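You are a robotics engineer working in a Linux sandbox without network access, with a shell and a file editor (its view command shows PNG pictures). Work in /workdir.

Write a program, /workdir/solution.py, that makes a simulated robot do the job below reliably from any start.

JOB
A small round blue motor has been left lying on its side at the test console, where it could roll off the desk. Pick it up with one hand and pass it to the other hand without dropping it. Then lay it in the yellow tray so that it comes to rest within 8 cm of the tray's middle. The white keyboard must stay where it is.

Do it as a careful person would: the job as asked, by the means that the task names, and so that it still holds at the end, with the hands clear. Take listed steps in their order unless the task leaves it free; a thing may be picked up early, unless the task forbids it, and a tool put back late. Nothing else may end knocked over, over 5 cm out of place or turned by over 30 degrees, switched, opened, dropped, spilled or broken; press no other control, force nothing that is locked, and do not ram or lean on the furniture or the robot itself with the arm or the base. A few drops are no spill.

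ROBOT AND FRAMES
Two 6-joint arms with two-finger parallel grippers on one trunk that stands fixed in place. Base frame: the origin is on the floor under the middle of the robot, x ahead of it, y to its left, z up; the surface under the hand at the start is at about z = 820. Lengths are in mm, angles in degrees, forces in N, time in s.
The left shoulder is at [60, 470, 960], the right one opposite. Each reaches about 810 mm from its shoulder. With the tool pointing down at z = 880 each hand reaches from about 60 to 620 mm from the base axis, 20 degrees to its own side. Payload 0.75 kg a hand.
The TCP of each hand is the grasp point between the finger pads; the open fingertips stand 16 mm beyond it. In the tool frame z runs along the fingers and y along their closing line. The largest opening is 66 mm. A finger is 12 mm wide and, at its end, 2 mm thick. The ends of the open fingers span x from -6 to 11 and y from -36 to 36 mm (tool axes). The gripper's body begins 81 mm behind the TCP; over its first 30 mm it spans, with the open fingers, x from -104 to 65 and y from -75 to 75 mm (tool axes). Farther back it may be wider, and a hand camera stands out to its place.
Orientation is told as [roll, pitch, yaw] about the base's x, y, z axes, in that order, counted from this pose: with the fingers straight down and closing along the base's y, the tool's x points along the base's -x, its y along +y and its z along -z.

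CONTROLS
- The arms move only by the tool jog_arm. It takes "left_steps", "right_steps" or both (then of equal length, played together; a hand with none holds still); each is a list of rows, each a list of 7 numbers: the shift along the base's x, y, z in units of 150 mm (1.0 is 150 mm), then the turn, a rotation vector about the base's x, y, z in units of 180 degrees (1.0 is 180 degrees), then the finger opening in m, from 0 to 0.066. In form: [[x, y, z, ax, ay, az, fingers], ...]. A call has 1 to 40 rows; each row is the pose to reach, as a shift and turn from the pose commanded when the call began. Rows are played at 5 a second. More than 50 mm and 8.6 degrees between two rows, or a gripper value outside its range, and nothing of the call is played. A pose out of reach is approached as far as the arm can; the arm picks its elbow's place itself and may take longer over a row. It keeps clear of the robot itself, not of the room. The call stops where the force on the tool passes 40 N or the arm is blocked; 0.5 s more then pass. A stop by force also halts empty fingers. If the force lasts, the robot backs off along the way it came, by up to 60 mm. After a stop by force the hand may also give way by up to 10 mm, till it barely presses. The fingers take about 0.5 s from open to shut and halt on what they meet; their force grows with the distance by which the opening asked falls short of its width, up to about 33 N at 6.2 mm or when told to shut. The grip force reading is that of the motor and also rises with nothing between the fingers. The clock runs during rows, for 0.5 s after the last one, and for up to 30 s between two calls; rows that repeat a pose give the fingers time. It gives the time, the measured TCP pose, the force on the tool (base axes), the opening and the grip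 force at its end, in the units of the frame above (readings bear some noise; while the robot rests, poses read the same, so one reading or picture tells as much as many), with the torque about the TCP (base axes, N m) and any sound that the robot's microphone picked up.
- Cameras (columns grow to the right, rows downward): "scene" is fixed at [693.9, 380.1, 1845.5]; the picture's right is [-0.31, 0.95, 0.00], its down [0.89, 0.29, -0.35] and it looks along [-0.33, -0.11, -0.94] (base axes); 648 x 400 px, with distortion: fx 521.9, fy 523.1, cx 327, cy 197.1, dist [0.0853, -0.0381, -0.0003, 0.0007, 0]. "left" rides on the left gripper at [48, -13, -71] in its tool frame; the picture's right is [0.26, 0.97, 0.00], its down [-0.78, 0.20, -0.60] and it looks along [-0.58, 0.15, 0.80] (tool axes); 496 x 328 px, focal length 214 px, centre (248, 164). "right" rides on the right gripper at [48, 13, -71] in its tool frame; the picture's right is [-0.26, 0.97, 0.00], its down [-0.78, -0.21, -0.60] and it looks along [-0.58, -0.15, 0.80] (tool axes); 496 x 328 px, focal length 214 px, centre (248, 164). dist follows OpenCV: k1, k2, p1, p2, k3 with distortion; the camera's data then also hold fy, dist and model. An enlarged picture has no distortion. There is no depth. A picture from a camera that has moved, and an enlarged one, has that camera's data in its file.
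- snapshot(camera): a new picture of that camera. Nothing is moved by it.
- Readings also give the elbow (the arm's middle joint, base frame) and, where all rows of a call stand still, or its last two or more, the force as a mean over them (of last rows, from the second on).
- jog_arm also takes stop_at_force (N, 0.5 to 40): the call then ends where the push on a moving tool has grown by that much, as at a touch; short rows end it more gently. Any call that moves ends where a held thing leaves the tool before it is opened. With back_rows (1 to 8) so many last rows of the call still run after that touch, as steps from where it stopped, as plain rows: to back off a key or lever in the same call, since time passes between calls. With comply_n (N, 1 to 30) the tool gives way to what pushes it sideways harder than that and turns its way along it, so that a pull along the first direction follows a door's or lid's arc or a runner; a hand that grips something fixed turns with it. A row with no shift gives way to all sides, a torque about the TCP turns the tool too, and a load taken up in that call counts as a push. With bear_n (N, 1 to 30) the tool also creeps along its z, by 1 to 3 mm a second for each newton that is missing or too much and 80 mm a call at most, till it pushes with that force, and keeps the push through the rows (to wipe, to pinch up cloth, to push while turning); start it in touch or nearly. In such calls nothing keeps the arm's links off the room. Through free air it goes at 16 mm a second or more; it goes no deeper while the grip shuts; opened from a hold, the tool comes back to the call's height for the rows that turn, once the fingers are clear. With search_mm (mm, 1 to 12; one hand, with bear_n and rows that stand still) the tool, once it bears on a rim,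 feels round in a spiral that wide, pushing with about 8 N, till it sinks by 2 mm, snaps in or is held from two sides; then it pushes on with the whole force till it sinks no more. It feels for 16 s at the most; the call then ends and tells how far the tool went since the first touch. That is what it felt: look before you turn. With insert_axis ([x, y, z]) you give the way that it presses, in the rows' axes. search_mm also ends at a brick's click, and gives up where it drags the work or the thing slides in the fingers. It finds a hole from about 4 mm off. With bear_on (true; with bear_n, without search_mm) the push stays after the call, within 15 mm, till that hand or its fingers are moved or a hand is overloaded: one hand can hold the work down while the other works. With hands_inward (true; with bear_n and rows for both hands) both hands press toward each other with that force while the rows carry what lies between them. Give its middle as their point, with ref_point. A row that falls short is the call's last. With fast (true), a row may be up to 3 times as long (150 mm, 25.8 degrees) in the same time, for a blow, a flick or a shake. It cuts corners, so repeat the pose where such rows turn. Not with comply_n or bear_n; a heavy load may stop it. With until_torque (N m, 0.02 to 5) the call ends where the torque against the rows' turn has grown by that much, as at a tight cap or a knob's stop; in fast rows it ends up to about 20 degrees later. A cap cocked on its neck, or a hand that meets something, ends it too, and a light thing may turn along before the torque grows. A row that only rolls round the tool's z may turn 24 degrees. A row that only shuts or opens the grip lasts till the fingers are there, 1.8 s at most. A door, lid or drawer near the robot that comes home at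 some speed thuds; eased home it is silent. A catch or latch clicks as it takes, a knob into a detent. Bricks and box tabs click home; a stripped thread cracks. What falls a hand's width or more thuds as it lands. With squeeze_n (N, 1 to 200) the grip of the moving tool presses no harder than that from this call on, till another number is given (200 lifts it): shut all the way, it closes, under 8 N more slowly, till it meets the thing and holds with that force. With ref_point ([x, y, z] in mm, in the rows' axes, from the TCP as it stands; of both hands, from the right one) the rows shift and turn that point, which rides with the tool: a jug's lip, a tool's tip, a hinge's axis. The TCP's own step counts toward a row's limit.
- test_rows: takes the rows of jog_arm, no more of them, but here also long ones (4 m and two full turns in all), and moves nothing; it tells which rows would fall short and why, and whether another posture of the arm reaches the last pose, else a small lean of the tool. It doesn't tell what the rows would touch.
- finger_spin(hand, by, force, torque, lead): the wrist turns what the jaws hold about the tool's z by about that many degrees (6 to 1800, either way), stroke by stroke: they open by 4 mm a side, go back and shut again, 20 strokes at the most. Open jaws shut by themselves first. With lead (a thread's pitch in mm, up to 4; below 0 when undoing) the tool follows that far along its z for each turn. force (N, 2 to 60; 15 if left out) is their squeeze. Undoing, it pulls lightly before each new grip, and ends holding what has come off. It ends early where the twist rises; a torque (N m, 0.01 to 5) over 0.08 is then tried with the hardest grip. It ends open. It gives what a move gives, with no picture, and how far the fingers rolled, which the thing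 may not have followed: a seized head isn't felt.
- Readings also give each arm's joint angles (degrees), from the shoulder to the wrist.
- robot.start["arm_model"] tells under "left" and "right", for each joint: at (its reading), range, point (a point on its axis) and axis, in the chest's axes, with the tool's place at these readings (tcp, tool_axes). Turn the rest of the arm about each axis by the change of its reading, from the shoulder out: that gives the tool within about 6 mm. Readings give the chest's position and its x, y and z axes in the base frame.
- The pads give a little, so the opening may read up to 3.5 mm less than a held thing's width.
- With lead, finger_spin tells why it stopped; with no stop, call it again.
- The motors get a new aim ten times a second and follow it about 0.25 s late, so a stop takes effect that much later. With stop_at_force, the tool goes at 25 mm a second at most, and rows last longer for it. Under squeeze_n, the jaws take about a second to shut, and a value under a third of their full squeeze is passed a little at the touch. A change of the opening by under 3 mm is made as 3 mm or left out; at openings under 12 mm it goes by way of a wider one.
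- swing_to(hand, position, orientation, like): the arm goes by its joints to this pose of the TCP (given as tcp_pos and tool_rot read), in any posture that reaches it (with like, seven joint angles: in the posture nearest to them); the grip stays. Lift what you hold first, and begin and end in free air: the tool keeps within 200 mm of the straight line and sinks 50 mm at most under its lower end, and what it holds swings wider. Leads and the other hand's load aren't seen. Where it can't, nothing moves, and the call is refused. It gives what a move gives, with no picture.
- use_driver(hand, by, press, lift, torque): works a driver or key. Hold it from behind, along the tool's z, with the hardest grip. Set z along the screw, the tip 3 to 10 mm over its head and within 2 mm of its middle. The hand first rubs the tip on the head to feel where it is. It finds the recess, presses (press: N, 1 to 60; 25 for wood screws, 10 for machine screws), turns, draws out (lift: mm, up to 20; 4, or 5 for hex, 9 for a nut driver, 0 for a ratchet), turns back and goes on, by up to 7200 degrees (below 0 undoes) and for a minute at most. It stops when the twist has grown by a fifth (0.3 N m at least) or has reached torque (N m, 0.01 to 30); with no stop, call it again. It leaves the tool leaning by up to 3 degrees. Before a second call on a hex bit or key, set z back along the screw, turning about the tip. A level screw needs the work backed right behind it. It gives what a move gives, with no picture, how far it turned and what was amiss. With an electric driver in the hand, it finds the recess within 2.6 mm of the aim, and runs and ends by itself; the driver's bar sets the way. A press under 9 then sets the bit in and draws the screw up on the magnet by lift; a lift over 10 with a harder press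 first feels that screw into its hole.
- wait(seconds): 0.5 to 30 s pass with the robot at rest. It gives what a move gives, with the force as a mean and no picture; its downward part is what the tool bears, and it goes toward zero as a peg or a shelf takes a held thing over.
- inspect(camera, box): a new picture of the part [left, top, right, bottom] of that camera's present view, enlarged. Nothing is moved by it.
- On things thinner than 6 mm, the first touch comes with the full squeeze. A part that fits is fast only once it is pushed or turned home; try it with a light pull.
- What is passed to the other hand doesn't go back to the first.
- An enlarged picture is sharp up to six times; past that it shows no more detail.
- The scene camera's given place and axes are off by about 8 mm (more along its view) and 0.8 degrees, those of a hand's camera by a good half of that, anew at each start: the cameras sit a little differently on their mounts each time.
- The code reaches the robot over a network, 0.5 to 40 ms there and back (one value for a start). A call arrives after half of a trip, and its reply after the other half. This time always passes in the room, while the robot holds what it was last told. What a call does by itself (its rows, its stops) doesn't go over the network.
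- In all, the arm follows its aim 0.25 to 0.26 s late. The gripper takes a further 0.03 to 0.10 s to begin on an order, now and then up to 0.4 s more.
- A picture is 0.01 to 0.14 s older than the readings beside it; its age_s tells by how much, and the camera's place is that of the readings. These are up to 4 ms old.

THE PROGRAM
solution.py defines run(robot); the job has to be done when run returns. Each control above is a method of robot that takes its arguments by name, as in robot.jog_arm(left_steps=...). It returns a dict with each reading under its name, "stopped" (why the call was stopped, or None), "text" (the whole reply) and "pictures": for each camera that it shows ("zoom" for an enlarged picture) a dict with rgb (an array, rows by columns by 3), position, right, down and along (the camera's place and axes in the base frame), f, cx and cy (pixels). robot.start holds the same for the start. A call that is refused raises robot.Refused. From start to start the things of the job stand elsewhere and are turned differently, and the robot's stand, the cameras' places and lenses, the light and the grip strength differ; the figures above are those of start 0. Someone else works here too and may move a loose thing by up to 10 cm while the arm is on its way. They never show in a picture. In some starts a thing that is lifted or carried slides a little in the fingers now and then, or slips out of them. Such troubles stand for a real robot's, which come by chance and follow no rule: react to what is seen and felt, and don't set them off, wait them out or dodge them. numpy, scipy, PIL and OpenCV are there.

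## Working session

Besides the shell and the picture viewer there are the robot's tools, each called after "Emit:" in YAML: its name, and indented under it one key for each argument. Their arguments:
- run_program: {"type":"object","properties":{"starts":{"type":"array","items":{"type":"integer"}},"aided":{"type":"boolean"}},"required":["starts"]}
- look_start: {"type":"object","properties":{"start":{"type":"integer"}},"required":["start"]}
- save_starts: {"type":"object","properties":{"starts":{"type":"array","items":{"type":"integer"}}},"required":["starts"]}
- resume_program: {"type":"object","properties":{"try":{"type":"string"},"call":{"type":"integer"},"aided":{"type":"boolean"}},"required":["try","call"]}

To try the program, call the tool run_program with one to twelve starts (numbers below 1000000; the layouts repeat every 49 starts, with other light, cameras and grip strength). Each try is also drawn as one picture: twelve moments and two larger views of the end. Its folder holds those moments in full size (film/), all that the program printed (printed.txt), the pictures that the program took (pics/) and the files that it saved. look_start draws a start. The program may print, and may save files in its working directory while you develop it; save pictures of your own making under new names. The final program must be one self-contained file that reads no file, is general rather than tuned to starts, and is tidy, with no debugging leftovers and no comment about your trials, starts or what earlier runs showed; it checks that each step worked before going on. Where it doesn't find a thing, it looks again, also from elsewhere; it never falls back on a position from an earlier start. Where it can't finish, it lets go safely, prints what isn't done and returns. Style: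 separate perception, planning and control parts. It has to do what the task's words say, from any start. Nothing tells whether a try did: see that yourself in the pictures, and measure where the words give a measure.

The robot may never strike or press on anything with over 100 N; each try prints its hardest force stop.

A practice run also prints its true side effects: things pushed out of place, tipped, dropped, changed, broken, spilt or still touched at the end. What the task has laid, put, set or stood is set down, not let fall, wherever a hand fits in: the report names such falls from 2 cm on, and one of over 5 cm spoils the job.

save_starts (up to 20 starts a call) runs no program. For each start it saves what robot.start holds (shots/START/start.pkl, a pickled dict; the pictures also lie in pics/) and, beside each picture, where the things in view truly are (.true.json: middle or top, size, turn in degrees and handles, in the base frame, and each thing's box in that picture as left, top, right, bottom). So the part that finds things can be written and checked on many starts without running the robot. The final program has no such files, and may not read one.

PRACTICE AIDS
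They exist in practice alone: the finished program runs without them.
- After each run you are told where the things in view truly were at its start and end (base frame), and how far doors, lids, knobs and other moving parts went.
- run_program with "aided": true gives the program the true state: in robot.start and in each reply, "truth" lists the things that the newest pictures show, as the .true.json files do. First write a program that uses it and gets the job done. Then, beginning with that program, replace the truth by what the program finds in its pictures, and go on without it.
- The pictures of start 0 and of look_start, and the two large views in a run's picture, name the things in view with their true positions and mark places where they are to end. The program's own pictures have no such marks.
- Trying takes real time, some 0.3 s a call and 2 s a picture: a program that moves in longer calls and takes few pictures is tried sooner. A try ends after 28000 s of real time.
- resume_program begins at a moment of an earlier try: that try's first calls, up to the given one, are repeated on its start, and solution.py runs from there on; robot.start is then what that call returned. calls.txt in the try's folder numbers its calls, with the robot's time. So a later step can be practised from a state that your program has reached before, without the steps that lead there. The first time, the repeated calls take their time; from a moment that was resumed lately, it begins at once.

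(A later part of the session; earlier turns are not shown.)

```bash
cd /workdir; cat src/0_head.py src/3_control.py
```

```text
"""Pick up the blue motor with the left hand, pass it to the right hand, lay it in the yellow tray.

The left hand takes the motor near one end and leans away from the other, which the right hand
then takes from the opposite side. Lengths are in mm and angles in degrees. An orientation is a
matrix whose columns are the axes of the tool (or thing) in the base frame.
"""
import itertools
from dataclasses import dataclass, field, replace
from functools import partial

import cv2
import numpy as np
from scipy.ndimage import map_coordinates
from scipy.optimize import least_squares
from scipy.spatial import cKDTree
from scipy.spatial.transform import Rotation

# ======================================================================================
# Sizes and geometry
# ======================================================================================

DESK_Z = 820.0
MOTOR_RADIUS = 21.0
CAN_HALF = 32.0                            # half the length of the motor's blue can
CAP_END = 40.0                             # from the can's middle to the end of the black cap
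TERMINAL_END = 47.0                        # ... to the end of the terminals on the cap
SHAFT_END = 58.0                           # ... to the end of the shaft, on the other side
MIDDLE = (SHAFT_END - CAP_END) / 2         # ... to the middle of the whole motor
TRAY_SIZE = np.array([228.0, 168.0, 40.0])  # over its rim
TRAY_WALL = 13.0
TRAY_FLOOR = 8.0
KEYBOARD_SIZE = np.array([450.0, 136.0, 22.0])
OPEN = 66.0                                # the largest opening of a gripper
FINGERTIP = 16.0                           # how far the fingertips stand beyond the TCP

LEFTWARD = np.array([0.0, 1.0, 0.0])
UP = np.array([0.0, 0.0, 1.0])
TOOL_DOWN = np.diag([-1.0, 1.0, -1.0])     # the orientation that reads [0, 0, 0]


class Trouble(Exception):
    """A step did not work."""


def unit(vector):
    return np.asarray(vector, float) / np.linalg.norm(vector)


def yaw_of(vector):
    return np.degrees(np.arctan2(vector[1], vector[0]))


def heading(yaw):
    return np.array([np.cos(np.radians(yaw)), np.sin(np.radians(yaw)), 0.0])


def turn(axis, angle):
    return cv2.Rodrigues(np.asarray(axis, float) * np.radians(angle))[0]


def turn_between(start, end):
    """The rotation vector that takes one orientation to another."""
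    return Rotation.from_matrix(end @ start.T).as_rotvec(degrees=True)


def across(vector, axis):
    """The part of a vector that is square to a unit axis."""
    return vector - axis * (vector @ axis)


def minimise(residuals, start, step, rounds, bounds=(-np.inf, np.inf)):
    """The parameters with the least squared residuals, and that sum; slopes are taken over a step."""
    def slopes(values):
        return np.column_stack([(residuals(values + change) - residuals(values - change)) / (2 * step)
                                for change in step * np.eye(len(values))])

    fit = least_squares(residuals, np.asarray(start, float), slopes, bounds, max_nfev=rounds, ftol=1e-3)
    return fit.x, 2 * fit.cost


@dataclass(frozen=True)
class Pose:
    pos: np.ndarray
    rot: np.ndarray

    def to_base(self, points):
        return self.pos + np.asarray(points) @ self.rot.T

    def to_local(self, points):
        return (np.asarray(points) - self.pos) @ self.rot

    def shifted(self, shift):
        return Pose(self.pos + shift, self.rot)

    def backed(self, distance):
        """The pose that lies so far back along its own z."""
        return self.shifted(-distance * self.rot[:, 2])

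    def towards(self, other, share):
        return Pose(self.pos + share * (other.pos - self.pos),
                    turn(turn_between(self.rot, other.rot), share) @ self.rot)


@dataclass(frozen=True)
class Motor:
    centre: np.ndarray                     # the middle of the blue can
    axis: np.ndarray                       # from the cap to the shaft
    top: np.ndarray = field(default_factory=UP.copy)   # the side that was up, opposite its flat foot

    def middle(self):
        return self.centre + MIDDLE * self.axis

    def shifted(self, shift):
        return replace(self, centre=self.centre + shift)

    def to_local(self, pose):
        return Motor(pose.to_local(self.centre), self.axis @ pose.rot, self.top @ pose.rot)

    def to_base(self, pose):
        return Motor(pose.to_base(self.centre), pose.rot @ self.axis, pose.rot @ self.top)


@dataclass(frozen=True)
class Box:
    pose: Pose                             # of the middle of its underside
    size: np.ndarray

    def shifted(self, shift):
        return Box(self.pose.shifted(shift), self.size)

    def covers(self, point):
        return bool(np.all(np.abs(self.pose.to_local(point)[:2]) < self.size[:2] / 2))

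    def distance(self, points):
        """How far each point lies outside the box; negative within it."""
        beyond = np.abs(self.pose.to_local(points) - self.size[2] / 2 * UP) - self.size / 2
        return np.linalg.norm(np.maximum(beyond, 0), axis=-1) + np.minimum(beyond.max(axis=-1), 0)


# ======================================================================================
# Control
# ======================================================================================

BRISK, GENTLE = 30.0, 10.0                 # top speeds, in mm a row
LONGEST_ROW = 42.0
MOST_ROWS = 40


def gulf(start, end):
    """The length of a row between two poses; a degree counts as five millimetres."""
    return max(np.linalg.norm(end.pos - start.pos), 5 * np.linalg.norm(turn_between(start.rot, end.rot)))


class Rig:
    """The robot with its newest readings and its fixed camera."""

    def __init__(self, robot):
        self.robot = robot
        self.readings = robot.start

    def call(self, control, **arguments):
        try:
            return getattr(self.robot, control)(**arguments)
        except self.robot.Refused as refusal:
            raise Trouble(f"{control} was refused: {refusal}") from refusal

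    def act(self, control, **arguments):
        self.readings = self.call(control, **arguments)

    def picture(self, camera, window=None):
        if window is None:
            return self.call("snapshot", camera=camera)["pictures"][camera]
        return self.call("inspect", camera=camera, box=window)["pictures"]["zoom"]

    def look(self, window=None):
        return View(self.picture("scene", window))


class Friction:
    """Where the soft joints come to rest against their command, learnt from each move.

    Each rests at a bias, give or take a band: it stays short on the side that it came from.
    """

    BAND = np.array([0.18, 1.15, 0.42, 0.22, 0.25, 0.2])

    def __init__(self):
        self.bias, self.band = np.zeros(6), self.BAND.copy()
        self.doubt = np.array([np.diag([0.2, 0.25 * band]) ** 2 for band in self.BAND])

    def offset(self, pull):
        """Posture less command, where each joint is pulled along one way (1), the other (-1) or not (0)."""
        return self.bias - self.band * pull

    def unsettle(self, amount):
        self.doubt[:, 0, 0] += amount ** 2

    def learn(self, offset, pull, noise):
        """A Kalman update for each joint that was pulled along."""
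        surprise = offset - self.offset(pull)
        for joint in np.flatnonzero(np.abs(pull) == 1):
            weights = np.array([1, -pull[joint]])
            shared = self.doubt[joint] @ weights
            gain = shared / (weights @ shared + noise ** 2)
            self.doubt[joint] += np.diag([0.04, 0.03]) ** 2 - np.outer(gain, shared)
            self.bias[joint] += gain[0] * surprise[joint]
            self.band[joint] += gain[1] * surprise[joint]
        self.band = np.clip(self.band, 0.5 * self.BAND, 1.5 * self.BAND)


class Arm:
    """One arm with its gripper and camera."""

    def __init__(self, rig, name):
        self.rig, self.name = rig, name
        start = rig.readings
        self.model = ArmModel(np.add(start["chest position"], start["arm_model"][name]["point"][1]))
        self.friction = Friction()
        self.held = None                   # the motor in the tool frame, while this hand has it
        self.drift = np.zeros(3)           # where this arm reckons things to be, less the fixed camera
        self.wary = False                  # whether it has been stopped by force
        self.opening = OPEN
        self.command = self.command_for(self.joints, 0)
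        self.finger_shots = []
        self.camera_shift = np.zeros(3)
        self.calibrate(start["pictures"][name])

    def reading(self, what):
        return self.rig.readings[f"{self.name}_{what}"]

    @property
    def pose(self):
        rot = Rotation.from_euler("xyz", self.reading("tool_rot"), degrees=True).as_matrix() @ TOOL_DOWN
        return Pose(np.array(self.reading("tcp_pos")), rot)

    @property
    def joints(self):
        return self.model.joints(self.pose)

    @property
    def width(self):
        return self.reading("gripper_width")

    def points(self):
        """Points on the hand and on what it holds, in the tool frame."""
        return np.vstack([hand_points(OPEN)] + ([motor_points(self.held)] if self.held else []))

    # ---- seeing ----

    def calibrate(self, picture):
        """Refine the camera's place with one more picture of the wide open fingers."""
        if len(self.finger_shots) < 3 and self.width > OPEN - 7:
            self.finger_shots.append((View(picture), self.pose, self.width))
            shift, score = camera_shift(self.finger_shots)
            if score > 0.45:
                self.camera_shift = shift

    def look(self):
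        picture = self.rig.picture(self.name)
        self.calibrate(picture)
        return View(picture, self.pose.rot @ self.camera_shift)

    def sight(self, expected, leeway, tilt_doubt):
        """The motor as this hand's camera sees it near an expected place."""
        motor = find_motor_near(self.look(), expected, leeway, tilt_doubt)
        if motor is None:
            raise Trouble(f"the {self.name} hand does not see the motor where it should be")
        return motor

    def carried(self):
        """Where the held motor is; it is measured anew, since it may slide in the fingers."""
        self.check_hold()
        motor = find_motor_near(self.look(), self.held.to_base(self.pose), 40, 3)
        if motor is not None and abs(motor.to_local(self.pose).centre[1]) < 5:
            self.held = motor.to_local(self.pose)
        return self.held.to_base(self.pose)

    # ---- moving ----

    def sag(self, joints):
        return self.model.sag(joints, self.held is not None)

    def command_for(self, joints, pull):
        return joints - self.sag(joints) - self.friction.offset(pull)

    def play(self, commands):
        """Send joint commands as rows; False if a call was cut short."""
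        jump = int(gulf(self.model.pose(self.command), self.model.pose(commands[0])) / LONGEST_ROW)
        commands = [*np.linspace(self.command, commands[0], jump + 2)[1:], *commands[1:]]
        for first in range(0, len(commands), MOST_ROWS):
            origin, part = self.model.pose(self.command), commands[first:first + MOST_ROWS]
            rows = [[*((pose.pos - origin.pos) / 150).tolist(), *(turn_between(origin.rot, pose.rot) / 180).tolist(),
                     self.opening / 1000] for pose in map(self.model.pose, part)]
            self.rig.act("jog_arm", **{f"{self.name}_steps": rows})
            stopped = self.rig.readings["stopped"]
            self.command = self.joints if stopped else part[-1]
            self.check_hold()
            if stopped:
                self.wary = True
                self.friction.unsettle(0.3 * self.friction.band)
                return False
        return True

    def check_hold(self):
        if self.held and self.width < 1.5 * MOTOR_RADIUS:
            self.held = None
            raise Trouble(f"the motor slipped out of the {self.name} hand")

    def timed(self, way, speed):
        """Postures for successive rows along a way, easing in and out, and slower when stretched."""
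        poses = [self.model.pose(joints) for joints in way]
        lengths = np.maximum([gulf(*pair) for pair in zip(poses, poses[1:])], 6 * np.abs(np.diff(way[:, 2])))
        marks = np.cumsum([0, *lengths])
        shares = np.linspace(0, 1, int(np.ceil(1.5 * marks[-1] / speed)) + 2)[1:]
        reached = marks[-1] * shares ** 2 * (3 - 2 * shares)
        return np.column_stack([np.interp(reached, marks, angles) for angles in way.T])

    def step_commands(self, last, joints, pull):
        """The commands for one step of a way.

        Where shoulder and elbow of a stretched arm turn against each other, their friction can
        read as a collision; an arm that has been stopped therefore turns them one at a time.
        """
        shoulder, elbow = joints[1:3] - last[1:3]
        if not (self.wary and joints[2] < 58 and pull[1] * pull[2] < -0.3):
            return [self.command_for(joints, pull)]
        between, commands = joints.copy(), []
        first, second = (1, 2) if shoulder < elbow else (2, 1)
        between[second] = last[second]
        for posture, joint in ((between, first), (joints, second)):
            alone, eased = pull.copy(), pull.copy()
            alone[1:3], eased[1:3] = pull[joint] * np.array([joint == 1, 1]), 0
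            commands += 2 * [self.command_for(posture, alone)] + [self.command_for(posture, eased)]
        return commands[:-1]

    def follow(self, way, speed):
        """Go through a list of postures, then ease the joints where they are; False if stopped."""
        start = last = self.joints
        commands, pull = [], np.zeros(6)
        for joints in self.timed(np.array([start, *way]), speed):
            pull = np.clip(pull + (joints - last) / 0.08, -1, 1)
            step = self.step_commands(last, joints, pull)
            commands, last = commands + step, joints
        if not self.play(commands + 2 * commands[-1:] + [self.command_for(last, 0)]):
            return False
        self.friction.unsettle(0.005 * np.linalg.norm(last - start))
        self.friction.learn(self.joints - self.sag(self.joints) - self.command_for(last, pull), pull, 0.01 * speed)
        return True

    def line_to(self, goal):
        return [self.model.joints(self.model.within_reach(self.pose.towards(goal, share), 0))
                for share in np.linspace(0, 1, 9)[1:]]

    def miss(self, goal):
        """How far the tool is from a pose; two degrees count as a millimetre."""
        return max(np.linalg.norm(goal.pos - self.pose.pos), np.linalg.norm(turn_between(self.pose.rot, goal.rot)) / 2)

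    def move(self, goal, speed=GENTLE, tolerance=2.0):
        """Go straight to a pose, and correct what the arm falls short by."""
        stops = 0
        for _ in range(4):
            if self.miss(goal) <= tolerance or stops == 3:
                break
            stops += not self.follow(self.line_to(goal), speed)
        if self.miss(goal) > tolerance + 8:
            raise Trouble(f"the {self.name} hand did not get to its place")

    def travel(self, goal, desk, tolerance=6.0):
        """Go to a far pose, over the things on the desk."""
        desk = desk and desk.shifted(self.drift)
        for speed in (BRISK, BRISK, BRISK / 2, BRISK / 2):
            if self.miss(goal) <= tolerance:
                return None
            if self.follow(plan_route(self.model, self.joints, self.model.joints(goal), self.points(), desk), speed):
                return self.move(goal, tolerance=tolerance)
        raise Trouble(f"the {self.name} arm is blocked")

    def touch_down(self, goal):
        """Lower the hand to about a pose, in steps, until it stays behind because it bears on something."""
        step = 3.0
        self.move(self.model.lifted(goal, 20), tolerance=2.5)
        postures = [self.model.joints(self.model.within_reach(self.pose.shifted(-depth * UP), 0))
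                    for depth in np.arange(0, 56, step)]
        pull = np.clip((postures[-1] - postures[0]) / 0.5, -1, 1)
        behind = 0.0
        for number, joints in enumerate(postures[1:]):
            height = self.pose.pos[2]
            if not self.play([self.command_for(joints, pull)]):
                return
            behind = max(behind + 0.8 * step - (height - self.pose.pos[2]), 0) if number else 0.0
            if behind > 4:
                self.play([self.command_for(self.joints, 0)])
                return
        raise Trouble("the motor does not come to bear on anything")

    # ---- gripping ----

    def set_fingers(self, *openings):
        for opening in openings:
            self.opening = float(opening)
            self.play([self.command])

    def grasp(self, motor):
        """Close on the motor, gently at first, and check that it is between the fingers."""
        self.set_fingers(2 * MOTOR_RADIUS + 7, 2 * MOTOR_RADIUS - 1, 0)
        if not 2 * MOTOR_RADIUS - 5 < self.width < 2 * MOTOR_RADIUS + 9:
            self.set_fingers(OPEN)
            raise Trouble(f"the {self.name} hand did not get hold of the motor")
        self.held = motor.to_local(self.pose)
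        self.friction.unsettle(0.2 * self.friction.band)

    def release(self):
        self.held = None
        self.set_fingers(self.width - 2, self.width + 4, max(LET_GO, self.width + 9))
        self.friction.unsettle(0.2 * self.friction.band)
```

```bash
cd /workdir; cat src/2_planning.py src/4_job.py
```

```text
# ======================================================================================
# Planning
# ======================================================================================

GRIP_POINT = np.array([2.5, 0.0, 0.0])     # the middle of the finger pads, in the tool frame
GRIP_SPOT = 18.0                           # each hand grips about so far from the middle of the body
BODY_MIDDLE = -2.0                         # along the motor's axis, from the can's middle
STANDOFF = 45.0                            # from where a hand closes in on the motor
CARRY = 62.0                               # how high the motor is lifted
PASS_HEIGHT = 105.0                        # of the motor's axis over the desk as it is passed
LET_GO = 54.0                              # the opening that frees the motor


def lack(value, enough):
    """By how much a value falls short."""
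    return np.maximum(enough - value, 0)


class ArmModel:
    """An arm's kinematics, with the elbow up and the wrist unflipped."""

    UPPER_ARM = np.array([59.55, 0.0, 300.0])
    FOREARM = 300.0
    HAND = 199.7
    SPAN = 601.0                           # shoulder to wrist, with the elbow nearly straight
    LOW = np.array([-100.0, -45.0, -90.0, -160.0, 14.0, -165.0])
    HIGH = np.array([100.0, 67.0, 150.0, 160.0, 118.0, 165.0])

    def __init__(self, shoulder):
        self.shoulder = np.asarray(shoulder, float)
        self.side = np.sign(self.shoulder[1])

    def pose(self, joints):
        swing = turn(UP, -self.side * joints[0])
        elbow = self.shoulder + swing @ turn(LEFTWARD, joints[1]) @ self.UPPER_ARM
        forearm = swing @ turn(LEFTWARD, joints[1] + joints[2])
        tool = (forearm @ turn(UP, -self.side * joints[3]) @ turn(LEFTWARD, joints[4])
                @ turn(UP, -self.side * joints[5]))
        return Pose(elbow + self.FOREARM * forearm[:, 2] + self.HAND * tool[:, 2], tool)

    def wrist(self, pose):
        return pose.backed(self.HAND).pos - self.shoulder

    def joints(self, pose):
        """The joint angles for a pose; a pose too far away gives a straight elbow."""
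        wrist = self.wrist(pose)
        span, upper = np.linalg.norm(wrist), np.linalg.norm(self.UPPER_ARM)
        crank = np.degrees(np.arctan2(self.UPPER_ARM[0], self.UPPER_ARM[2]))
        slope, rise, bend = np.degrees(np.arccos(np.clip([
            wrist[2] / span,
            (upper ** 2 + span ** 2 - self.FOREARM ** 2) / (2 * upper * span),
            (span ** 2 - upper ** 2 - self.FOREARM ** 2) / (2 * upper * self.FOREARM)], -1, 1)))
        swing, shoulder, elbow = yaw_of(wrist), slope - rise - crank, bend + crank
        rest = (turn(UP, swing) @ turn(LEFTWARD, shoulder + elbow)).T @ pose.rot
        return np.array([-self.side * swing, shoulder, elbow, -self.side * yaw_of(rest[:, 2]),
                         np.degrees(np.arccos(np.clip(rest[2, 2], -1, 1))),
                         -self.side * yaw_of([-rest[2, 0], rest[2, 1]])])

    def room(self, pose):
        """How far a pose keeps within each limit of the arm, in about degrees."""
        joints = self.joints(pose)
        stretch = (self.SPAN - np.linalg.norm(self.wrist(pose))) / 2.5
        return np.append(np.minimum(joints - self.LOW, self.HIGH - joints), stretch)

    def reaches(self, *poses):
        return all(self.room(pose).min() >= 0 for pose in poses)

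    def strain(self, pose):
        """Residuals that grow as the arm nears its limits."""
        room = self.room(pose)
        return lack(room, 12) / 4 + 2 * lack(room, 2)

    def within_reach(self, pose, extra=-5.0):
        """The pose, drawn toward the shoulder if it would stretch the arm by more than a little extra."""
        wrist = self.wrist(pose)
        return pose.shifted(-lack(self.SPAN + extra, np.linalg.norm(wrist)) * unit(wrist))

    def lifted(self, pose, height):
        return self.within_reach(pose.shifted(height * UP))

    def outward(self, point):
        return unit(across(point - self.shoulder, UP))

    def sag(self, joints, loaded):
        """By how much the soft joints yield to the arm's weight and that of the motor."""
        upper = (turn(LEFTWARD, joints[1]) @ self.UPPER_ARM)[0]
        fore = self.FOREARM * np.sin(np.radians(joints[1] + joints[2]))
        hand = self.HAND * self.pose(joints).rot[:, 2] @ heading(-self.side * joints[0])
        shoulder = 3.67 * upper + 2.57 * fore + 0.33 * hand + 0.5 * loaded * (upper + fore + hand)
        return np.array([0, shoulder, fore + 0.6 * hand + 0.4 * loaded * (fore + hand), 0, 0, 0]) / 1000


def finger_points(opening):
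    """Points along the edges of both fingers, in the tool frame."""
    back = np.arange(0.0, 70.0, 4.0)
    return np.vstack([np.column_stack([x, side * (opening / 2 + thickness), FINGERTIP - back])
                      for side in (-1, 1)
                      for x in (-0.9 - 0.36 * back, 8.4 + np.maximum(0.21 * back, 0.8 * back - 30))
                      for thickness in (0.1 * back, np.minimum(2.5 + 0.42 * back, 24))])


BODY_POINTS = np.array(
    [[x, y, z] for x in (-25, 25) for y in np.linspace(-75, 75, 13) for z in (-81, -111)]
    + [[x, y, z] for x, z in ((55, -65), (60, -72), (66, -80), (42, -75)) for y in np.linspace(-24, 24, 5)]
    + [[x, y, z] for x in np.linspace(-104, -40, 5) for y in (-25, 0, 25) for z in (-81, -140)]
    + [[x, y, -200] for x in (-40, 40) for y in (-40, 40)], float)


def hand_points(opening):
    return np.vstack([finger_points(opening), BODY_POINTS])


def motor_points(motor):
    """Points on the motor's surface, in the frame in which it is given."""
    spoke = unit(np.cross(motor.axis, np.eye(3)[np.abs(motor.axis).argmin()]))
    ring = np.array([turn(motor.axis, angle) @ spoke for angle in range(0, 360, 15)])
    rings = ((-TERMINAL_END, 14), (-CAP_END, MOTOR_RADIUS), (0, MOTOR_RADIUS), (CAN_HALF, MOTOR_RADIUS),
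             (SHAFT_END - 12, 3), (SHAFT_END, 3))
    return np.vstack([motor.centre + along * motor.axis + radius * ring for along, radius in rings])


@dataclass(frozen=True)
class Desk:
    """The desk top with the things that a hand must keep clear of."""

    tray: Box
    keyboard: Box | None
    height: float = DESK_Z

    def shifted(self, shift):
        return Desk(self.tray.shifted(shift), self.keyboard and self.keyboard.shifted(shift),
                    self.height + shift[2])

    def level_at(self, point):
        """The height of what a thing would lie on there."""
        if self.tray.covers(point):
            return self.height + TRAY_FLOOR
        return self.height + (KEYBOARD_SIZE[2] if self.keyboard and self.keyboard.covers(point) else 0)

    def wall_gap(self, points):
        """The least distance from some points to the tray's walls."""
        local = self.tray.pose.to_local(points)
        beyond = np.abs(local[:, :2]) - (TRAY_SIZE[:2] - TRAY_WALL) / 2
        sideways = np.abs(beyond.max(axis=1)) - TRAY_WALL / 2
        over = local[:, 2] - TRAY_SIZE[2]
        return np.min(np.hypot(lack(0, sideways), lack(0, over)) - lack(np.maximum(sideways, over), 0))

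    def gap(self, points):
        """The least distance from some points to the desk and what stands on it."""
        solids = [Box(self.tray.pose, np.append(TRAY_SIZE[:2], TRAY_FLOOR)), self.keyboard]
        return min(points[:, 2].min() - self.height, self.wall_gap(points),
                   *(solid.distance(points).min() for solid in solids if solid))


@dataclass(frozen=True)
class Grasp:
    """How a hand holds the motor near one of its ends."""

    end: int                               # the hand leaves free the shaft's end (1) or the cap's (-1)
    camera: int                            # its camera is on the free side (1) or the other (-1)
    lean: float                            # of the tool, away from the free end
    spin: float = 0.0                      # about the motor's axis, from its top
    depth: float = 2.0                     # of the grip point beyond that axis
    opening: float = OPEN
    spot: float = GRIP_SPOT

    def pose(self, motor):
        free = self.end * motor.axis
        inward = turn(free, self.spin) @ unit(across(-motor.top, free))
        cos, sin = np.cos(np.radians(self.lean)), np.sin(np.radians(self.lean))
        x, z = self.camera * (cos * free - sin * inward), cos * inward + sin * free
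        rot = np.column_stack([x, np.cross(z, x), z])
        grip = motor.centre + BODY_MIDDLE * motor.axis - self.spot * free + self.depth * inward
        return Pose(grip - rot @ GRIP_POINT, rot)


def free_end(held):
    """Which end of a held motor (tool frame) stands out of the hand."""
    return 1 if held.centre @ held.axis + BODY_MIDDLE > GRIP_POINT @ held.axis else -1


def holding_pose(held, motor, spin):
    """The tool pose that brings a held motor (tool frame) to a place, with the hand so far round it."""
    def frame(axis, inward):
        return np.column_stack([axis, inward, np.cross(axis, inward)])

    inward = turn(motor.axis, spin) @ unit(across(-UP, motor.axis))
    rot = frame(motor.axis, inward) @ frame(held.axis, unit(across(UP, held.axis))).T
    return Pose(motor.centre - rot @ held.centre, rot)


def sighting_pose(model, grasp, motor):
    """Where the hand's camera sees all of the motor, turned as for the grasp."""
    rot = grasp.pose(motor).rot
    return model.within_reach(Pose(motor.centre - rot @ [-8.0, 0.0, 105.0], rot))


def plan_pick(model, motor, desk, to_pass_on, rough=False, ends=(1, -1)):
    """A grasp for the lying motor and its cost, or None. One to pass on leaves the taker room."""
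    camera, best_lean = (1, 20) if to_pass_on else (-1, 30)

    def gaps(grasp):
        pose = grasp.pose(motor)
        fingers = min(desk.gap(pose.backed(back).to_base(finger_points(grasp.opening))) for back in (0, 25))
        return fingers, desk.gap(pose.to_base(BODY_POINTS))

    def residuals(values, end):
        grasp = Grasp(end, camera, *values)
        fingers, body = gaps(grasp)
        return np.array([(grasp.lean - best_lean) / 6, grasp.spin / 12, (2 - grasp.depth) / 2.5,
                         (OPEN - grasp.opening) / 6, 0.6 * lack(fingers, 5), 2 * lack(fingers, 2),
                         lack(body, 25) / 6, lack(body, 10), *model.strain(grasp.pose(motor))])

    plans = []
    for end, spin in itertools.product(ends, (-20, 20)):
        values, cost = minimise(partial(residuals, end=end), [best_lean, spin, 0, 62], 0.25, 25,
                                ([-5, -40, -8, 52], [45, 40, 2, OPEN]))
        grasp = Grasp(end, camera, *values)
        fingers, body = gaps(grasp)
        if model.room(grasp.pose(motor)).min() > (-20 if rough else -4) and fingers > (-4 if rough else -1) and body > 5:
            plans.append((grasp, cost))
    return min(plans, key=lambda plan: plan[1], default=None)


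def plan_lay(model, held, desk):
    """The tool pose that lays the held motor in the tray, near its middle, and its cost; or None."""
    tray, floor = desk.tray.pose, desk.height + TRAY_FLOOR
    body, fingers = motor_points(held), finger_points(LET_GO)

    def pose_for(values):
        x, y, yaw, spin, pitch = values
        axis = unit(heading(yaw) + np.tan(np.radians(pitch)) * UP)
        pose = holding_pose(held, Motor(tray.to_base([x, y, 0]) - MIDDLE * axis, axis), spin)
        return pose.shifted((floor - pose.to_base(body)[:, 2].min()) * UP)

    def gaps(pose):
        """From motor and fingers to the walls, from the gripper's body to the rim, from fingers to floor."""
        footprint, tips = pose.to_base(body) * [1, 1, 0] + floor * UP, pose.to_base(fingers)
        return (desk.wall_gap(np.vstack([footprint, tips])), desk.wall_gap(pose.to_base(BODY_POINTS)),
                tips[:, 2].min() - floor)

    def residuals(values):
        x, y, yaw, spin, pitch = values
        pose = pose_for(values)
        walls, rim, tips = gaps(pose)
        room_to_roll = np.sin(np.radians(yaw - yaw_of(tray.rot[:, 0])))
        return np.array([x / 16, y / 16, lack(60, np.hypot(x, y)), room_to_roll, spin / 8, pitch / 3,
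                         lack(walls, 22) / 3.5, lack(walls, 10), lack(rim, 14) / 4, lack(rim, 4) / 1.5,
                         lack(tips, 2) / 2, *model.strain(pose)])

    ahead = yaw_of(free_end(held) * model.outward(tray.pos))
    plans = [minimise(residuals, [0, 0, ahead + skew, 0, 0], 0.25, 25,
                      ([-70, -70, -720, -25, -14], [70, 70, 720, 25, 14])) for skew in (-40, 0, 40)]
    values, cost = min(plans, key=lambda plan: plan[1])
    pose = pose_for(values)
    walls, rim, _ = gaps(pose)
    return (pose, cost) if model.reaches(pose) and walls > 2 and rim > -4 else None


def plan_taker_grasp(model, end, desk):
    """The grasp with which an arm can best lay the motor in the tray, or None; far trays need more lean."""
    def cost(grasp):
        motor = Motor(np.zeros(3), heading(0))
        plan = plan_lay(model, motor.to_local(grasp.pose(motor)), desk)
        return plan[1] if plan else np.inf

    best, least = None, np.inf
    for lean, depth in ((30, 2), (38, 0), (46, -2), (52, -2)):
        grasp, extra = Grasp(end, -1, lean, depth=depth, spot=15), ((lean - 30) / 10) ** 2
        if extra < least and (total := cost(grasp) + extra) < least:
            best, least = grasp, total
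    return best


def plan_pass(giver, taker, held, grasp, desk):
    """Where the giver offers the motor, low over the tray or near it, and the taker's grasp there.

    The taker comes from the motor's side, so that one of its fingers lies flat on the foot.
    """
    end = free_end(held)

    def meeting(values):
        x, y, height, skew, giver_spin, taker_spin = values
        place = Motor(np.array([x, y, desk.height + height]), end * heading(180 + giver.side * skew))
        offer = holding_pose(held, place, end * giver.side * giver_spin)
        take = replace(grasp, spin=giver.side * taker_spin)
        return offer, take, take.pose(held.to_base(offer))

    def residuals(values):
        x, y, height, skew, giver_spin, taker_spin = values
        offer, _, taking = meeting(values)
        ways = [unit(across(pose.rot[:, 2], offer.rot @ held.axis)) for pose in (offer, taking)]
        apart = np.degrees(np.arccos(ways[0] @ ways[1]))
        gap = min(desk.gap(pose.to_base(hand_points(OPEN))) for pose in (offer, taking))
        return np.array([*([x, y] - desk.tray.pose.pos[:2]) / 25, (height - PASS_HEIGHT) / 5, (skew - 30) / 12,
                         (giver_spin - apart / 2) / 8, (taker_spin - 90) / 2, lack(apart, 86), lack(gap, 35) / 4,
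                         *giver.strain(offer), *taker.strain(taking),
                         *giver.strain(offer.backed(90)), *taker.strain(taking.backed(100))])

    offer, take, taking = meeting(minimise(residuals, [500, 0, PASS_HEIGHT, 30, 45, 90], 0.25, 25)[0])
    return (offer, take) if giver.reaches(offer) and taker.reaches(taking) else None


def plan_take(giver_pose, motor, grasp):
    """The taker's grasp, as near the motor's middle as the giver's fingers allow; or None."""
    giver = cKDTree(giver_pose.to_base(np.vstack([hand_points(2 * MOTOR_RADIUS), finger_points(LET_GO)])))

    def gap(spot):
        pose = replace(grasp, spot=spot).pose(motor)
        return giver.query(np.vstack([pose.backed(back).to_base(hand_points(opening)) for back, opening in
                                      ((0, 2 * MOTOR_RADIUS), (0, 54), (0, OPEN), (20, OPEN))]))[0].min()

    spot = min(range(10, 25), key=lambda spot: (spot - 10) ** 2 / 50 + (lack(gap(spot), 17) / 3) ** 2)
    return replace(grasp, spot=spot) if gap(spot) > 5 else None


def plan_look(model, target, distance):
    """A pose from which the hand's camera sees a point from about so far, over its fingertips."""
    def pose_for(values):
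        tilt, far = values
        rot = turn(UP, yaw_of(model.outward(target))) @ turn(LEFTWARD, -tilt) @ TOOL_DOWN
        return Pose(target - rot @ ([48, 0, -71] + far * unit([-0.3, 0, 0.95])), rot)

    def residuals(values):
        return np.array([(values[0] - 25) / 10, (values[1] - distance) / 20, *model.strain(pose_for(values))])

    return model.within_reach(pose_for(minimise(residuals, [25, distance], 0.25, 20)[0]))


def plan_route(model, start, goal, points, desk):
    """Postures along a way between two postures that arches over the things on the desk."""
    shares = np.linspace(0, 1, 25)
    direct = [model.pose(start + share * (goal - start)) for share in shares]
    if desk is None:
        return [model.joints(pose) for pose in direct]
    wanted = min(30, *(desk.gap(pose.to_base(points)) - 3 for pose in (direct[0], direct[-1])))
    for arch in (0, 20, 40, 70, 110):
        poses = [model.lifted(pose, arch * np.sin(np.pi * share)) for pose, share in zip(direct, shares)]
        if min(desk.gap(pose.to_base(points)) for pose in poses) >= wanted:
            return [model.joints(pose) for pose in poses]
    raise Trouble("there is no clear way for the hand")


# ======================================================================================
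# The job
# ======================================================================================

GOAL_RADIUS = 80.0                         # how near to the tray's middle the motor has to rest
CLEAR_HEIGHT = 1040.0                      # of a hand that is clear of everything on the desk
MOST_TROUBLES = 6


class Job:
    """Takes the next step that the state of things calls for, until the motor lies in the tray."""

    def __init__(self, robot):
        self.rig = Rig(robot)
        self.arms = [Arm(self.rig, name) for name in ("left", "right")]
        self.desk = None                   # as the fixed camera has it
        self.taker = None                  # the arm that the motor has been passed to
        self.laid = False

    def other(self, arm):
        return self.arms[arm is self.arms[0]]

    def holder(self):
        return next((arm for arm in self.arms if arm.held), None)

    def perform(self):
        troubles = 0
        while troubles < MOST_TROUBLES:
            try:
                if self.advance():
                    return True
            except Trouble as trouble:
                troubles += 1
                print(f"Trouble: {trouble}.")
        return False

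    def advance(self):
        """Take one step; True when the job is seen to be done."""
        holder = self.holder()
        if holder is None:
            self.clear_hands()
            motor = self.survey()
            if self.laid:
                self.laid = False
                if self.rests_in_tray(motor):
                    return True
                raise Trouble("the motor does not rest near the tray's middle")
            self.pick_up(motor)
        elif holder is self.taker:
            self.lay_down(holder)
        else:
            self.pass_over(holder, self.other(holder))
        return False

    # ---- looking ----

    def views(self, first):
        """Pictures of the desk: from the fixed camera, then by the free hands from several places."""
        yield first
        free = [arm for arm in self.arms if not arm.held]
        for arm in free:
            self.park(arm)
        yield self.rig.look()
        for arm in free:
            for x, y in ((600, 250), (520, 0), (720, 120), (620, 480)):
                arm.travel(plan_look(arm.model, np.array([x, arm.model.side * y, DESK_Z]), 420), self.desk, 20)
                yield arm.look()
            self.park(arm)

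    def search(self, find, name, first):
        for view in self.views(first):
            found = find(view)
            if found is not None:
                return view, found
        raise Trouble(f"the {name} is nowhere to be seen")

    def survey(self):
        """Find the tray, the keyboard and the lying motor."""
        scene = self.rig.look()
        self.desk = Desk(self.search(find_tray, "tray", scene)[1], find_keyboard(scene))
        view, motor = self.search(find_lying_motor, "motor", scene)
        return replace(motor, centre=view.slid_to(motor.centre, self.desk.level_at(motor.centre) + MOTOR_RADIUS))

    def rests_in_tray(self, motor):
        """Whether the motor lies in the tray, near enough to its middle, and stays there."""
        self.rig.act("wait", seconds=2)
        later = self.survey()
        offset = np.linalg.norm(self.desk.tray.pose.to_local(later.middle())[:2])
        print(f"The motor lies {offset:.0f} mm from the tray's middle.")
        return offset < GOAL_RADIUS - 5 and np.linalg.norm(later.centre - motor.centre) < 4

    def line_up_with_tray(self, arm):
        """See tray and carried motor in the same picture, which tells how this arm drifts against it."""
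        carried = arm.carried()
        scene, expected = self.rig.look(), carried.shifted(-arm.drift)
        self.desk = replace(self.desk, tray=find_tray(scene) or self.desk.tray)
        view = self.rig.look(scene.window(expected.centre, 110))
        motor = find_motor_near(view, expected, 70, 2)
        if motor is not None:
            arm.drift = carried.centre - view.slid_to(motor.centre, expected.centre[2])

    # ---- moving the hands out of the way ----

    def park(self, arm):
        spot = np.array([330.0, arm.model.side * 400, CLEAR_HEIGHT + 20])
        arm.travel(Pose(spot, TOOL_DOWN), self.desk, 25)

    def clear_hands(self):
        for arm in self.arms:
            if arm.pose.pos[2] < DESK_Z + 130:
                arm.move(arm.model.within_reach(arm.pose.backed(STANDOFF)), tolerance=8)
            if arm.opening != OPEN:
                arm.set_fingers(OPEN)
            if arm.pose.pos[2] < CLEAR_HEIGHT - 25:
                arm.move(arm.model.lifted(arm.pose, CLEAR_HEIGHT - arm.pose.pos[2]), BRISK, 15)
            if self.desk:
                self.park(arm)

    # ---- the three steps ----

    def close_in(self, arm, grasp, motor, distance):
        """Bring the hand to so far from a grasp, steering by its camera; gives the motor as last seen."""
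        def goal():
            return arm.model.within_reach(grasp.pose(motor).backed(distance), -5 if distance else 0)

        for _ in range(4):
            arm.move(goal(), tolerance=2.5 + distance / 15)
            motor = arm.sight(motor, 30, 1)
            if arm.miss(goal()) < 3 + distance / 8:
                break
        if arm.miss(goal()) > 7 + distance / 5:
            raise Trouble(f"the {arm.name} hand cannot line up with the motor")
        return motor

    def pick_up(self, rough):
        """Take the motor with the hand that is to lay it, or else with one that can pass it on."""
        plans = [(arm, plan_pick(arm.model, rough, self.desk, arm is not self.taker, True)) for arm in self.arms]
        plans = [(arm is not self.taker, plan[1], plan[0], arm) for arm, plan in plans if plan]
        if not plans:
            raise Trouble("neither hand can get at the motor")
        to_pass_on, _, grasp, arm = min(plans, key=lambda plan: plan[:2])
        arm.travel(sighting_pose(arm.model, grasp, rough), self.desk, 12)
        motor = arm.sight(rough, 55, 3)
        arm.drift = motor.centre - rough.centre
        plan = plan_pick(arm.model, motor, self.desk.shifted(arm.drift), to_pass_on, ends=[grasp.end])
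        if plan is None:
            raise Trouble("the hand cannot get at the motor")
        grasp = plan[0]
        motor = self.close_in(arm, grasp, motor, STANDOFF)
        arm.set_fingers(grasp.opening)
        motor = self.close_in(arm, grasp, motor, 0)
        arm.drift = motor.centre - rough.centre
        arm.grasp(motor)
        arm.move(arm.model.lifted(arm.pose, CARRY), tolerance=10)

    def pass_over(self, giver, taker):
        self.taker = None
        giver.carried()
        grasp = plan_taker_grasp(taker.model, -free_end(giver.held), self.desk)
        plan = grasp and plan_pass(giver.model, taker.model, giver.held, grasp, self.desk.shifted(giver.drift))
        if not plan:
            raise Trouble("there is no place to pass the motor")
        offer, grasp = plan
        giver.travel(offer, self.desk, 10)
        motor = giver.carried()
        taker.travel(grasp.pose(motor).backed(100), self.desk, 12)
        motor = self.close_in(taker, grasp, taker.sight(motor, 50, 3), STANDOFF + 10)
        offset = motor.centre - giver.carried().centre
        grasp = plan_take(giver.pose.shifted(offset), motor, grasp)
        if grasp is None:
            raise Trouble("there is no room on the motor for the second hand")
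        motor = self.close_in(taker, grasp, motor, 0)
        taker.drift = across(giver.drift + motor.centre - giver.held.to_base(giver.pose).centre, UP)
        taker.grasp(motor)
        giver.release()
        self.taker = taker
        giver.move(giver.model.within_reach(giver.pose.backed(90)), 2 * GENTLE, 12)

    def lay_down(self, arm):
        self.park(self.other(arm))
        arm.carried()
        for attempt in range(5):
            plan = plan_lay(arm.model, arm.held, self.desk.shifted(arm.drift))
            if plan is None:
                raise Trouble("the hand cannot reach into the tray")
            hover = arm.model.lifted(plan[0], CARRY if attempt == 0 else 45)
            if attempt > 1 and arm.miss(hover) < 6:
                break
            arm.travel(hover, self.desk, 4)
            self.line_up_with_tray(arm)
        arm.touch_down(plan[0])
        arm.release()
        self.laid = True


def run(robot):
    Job(robot).perform()
```

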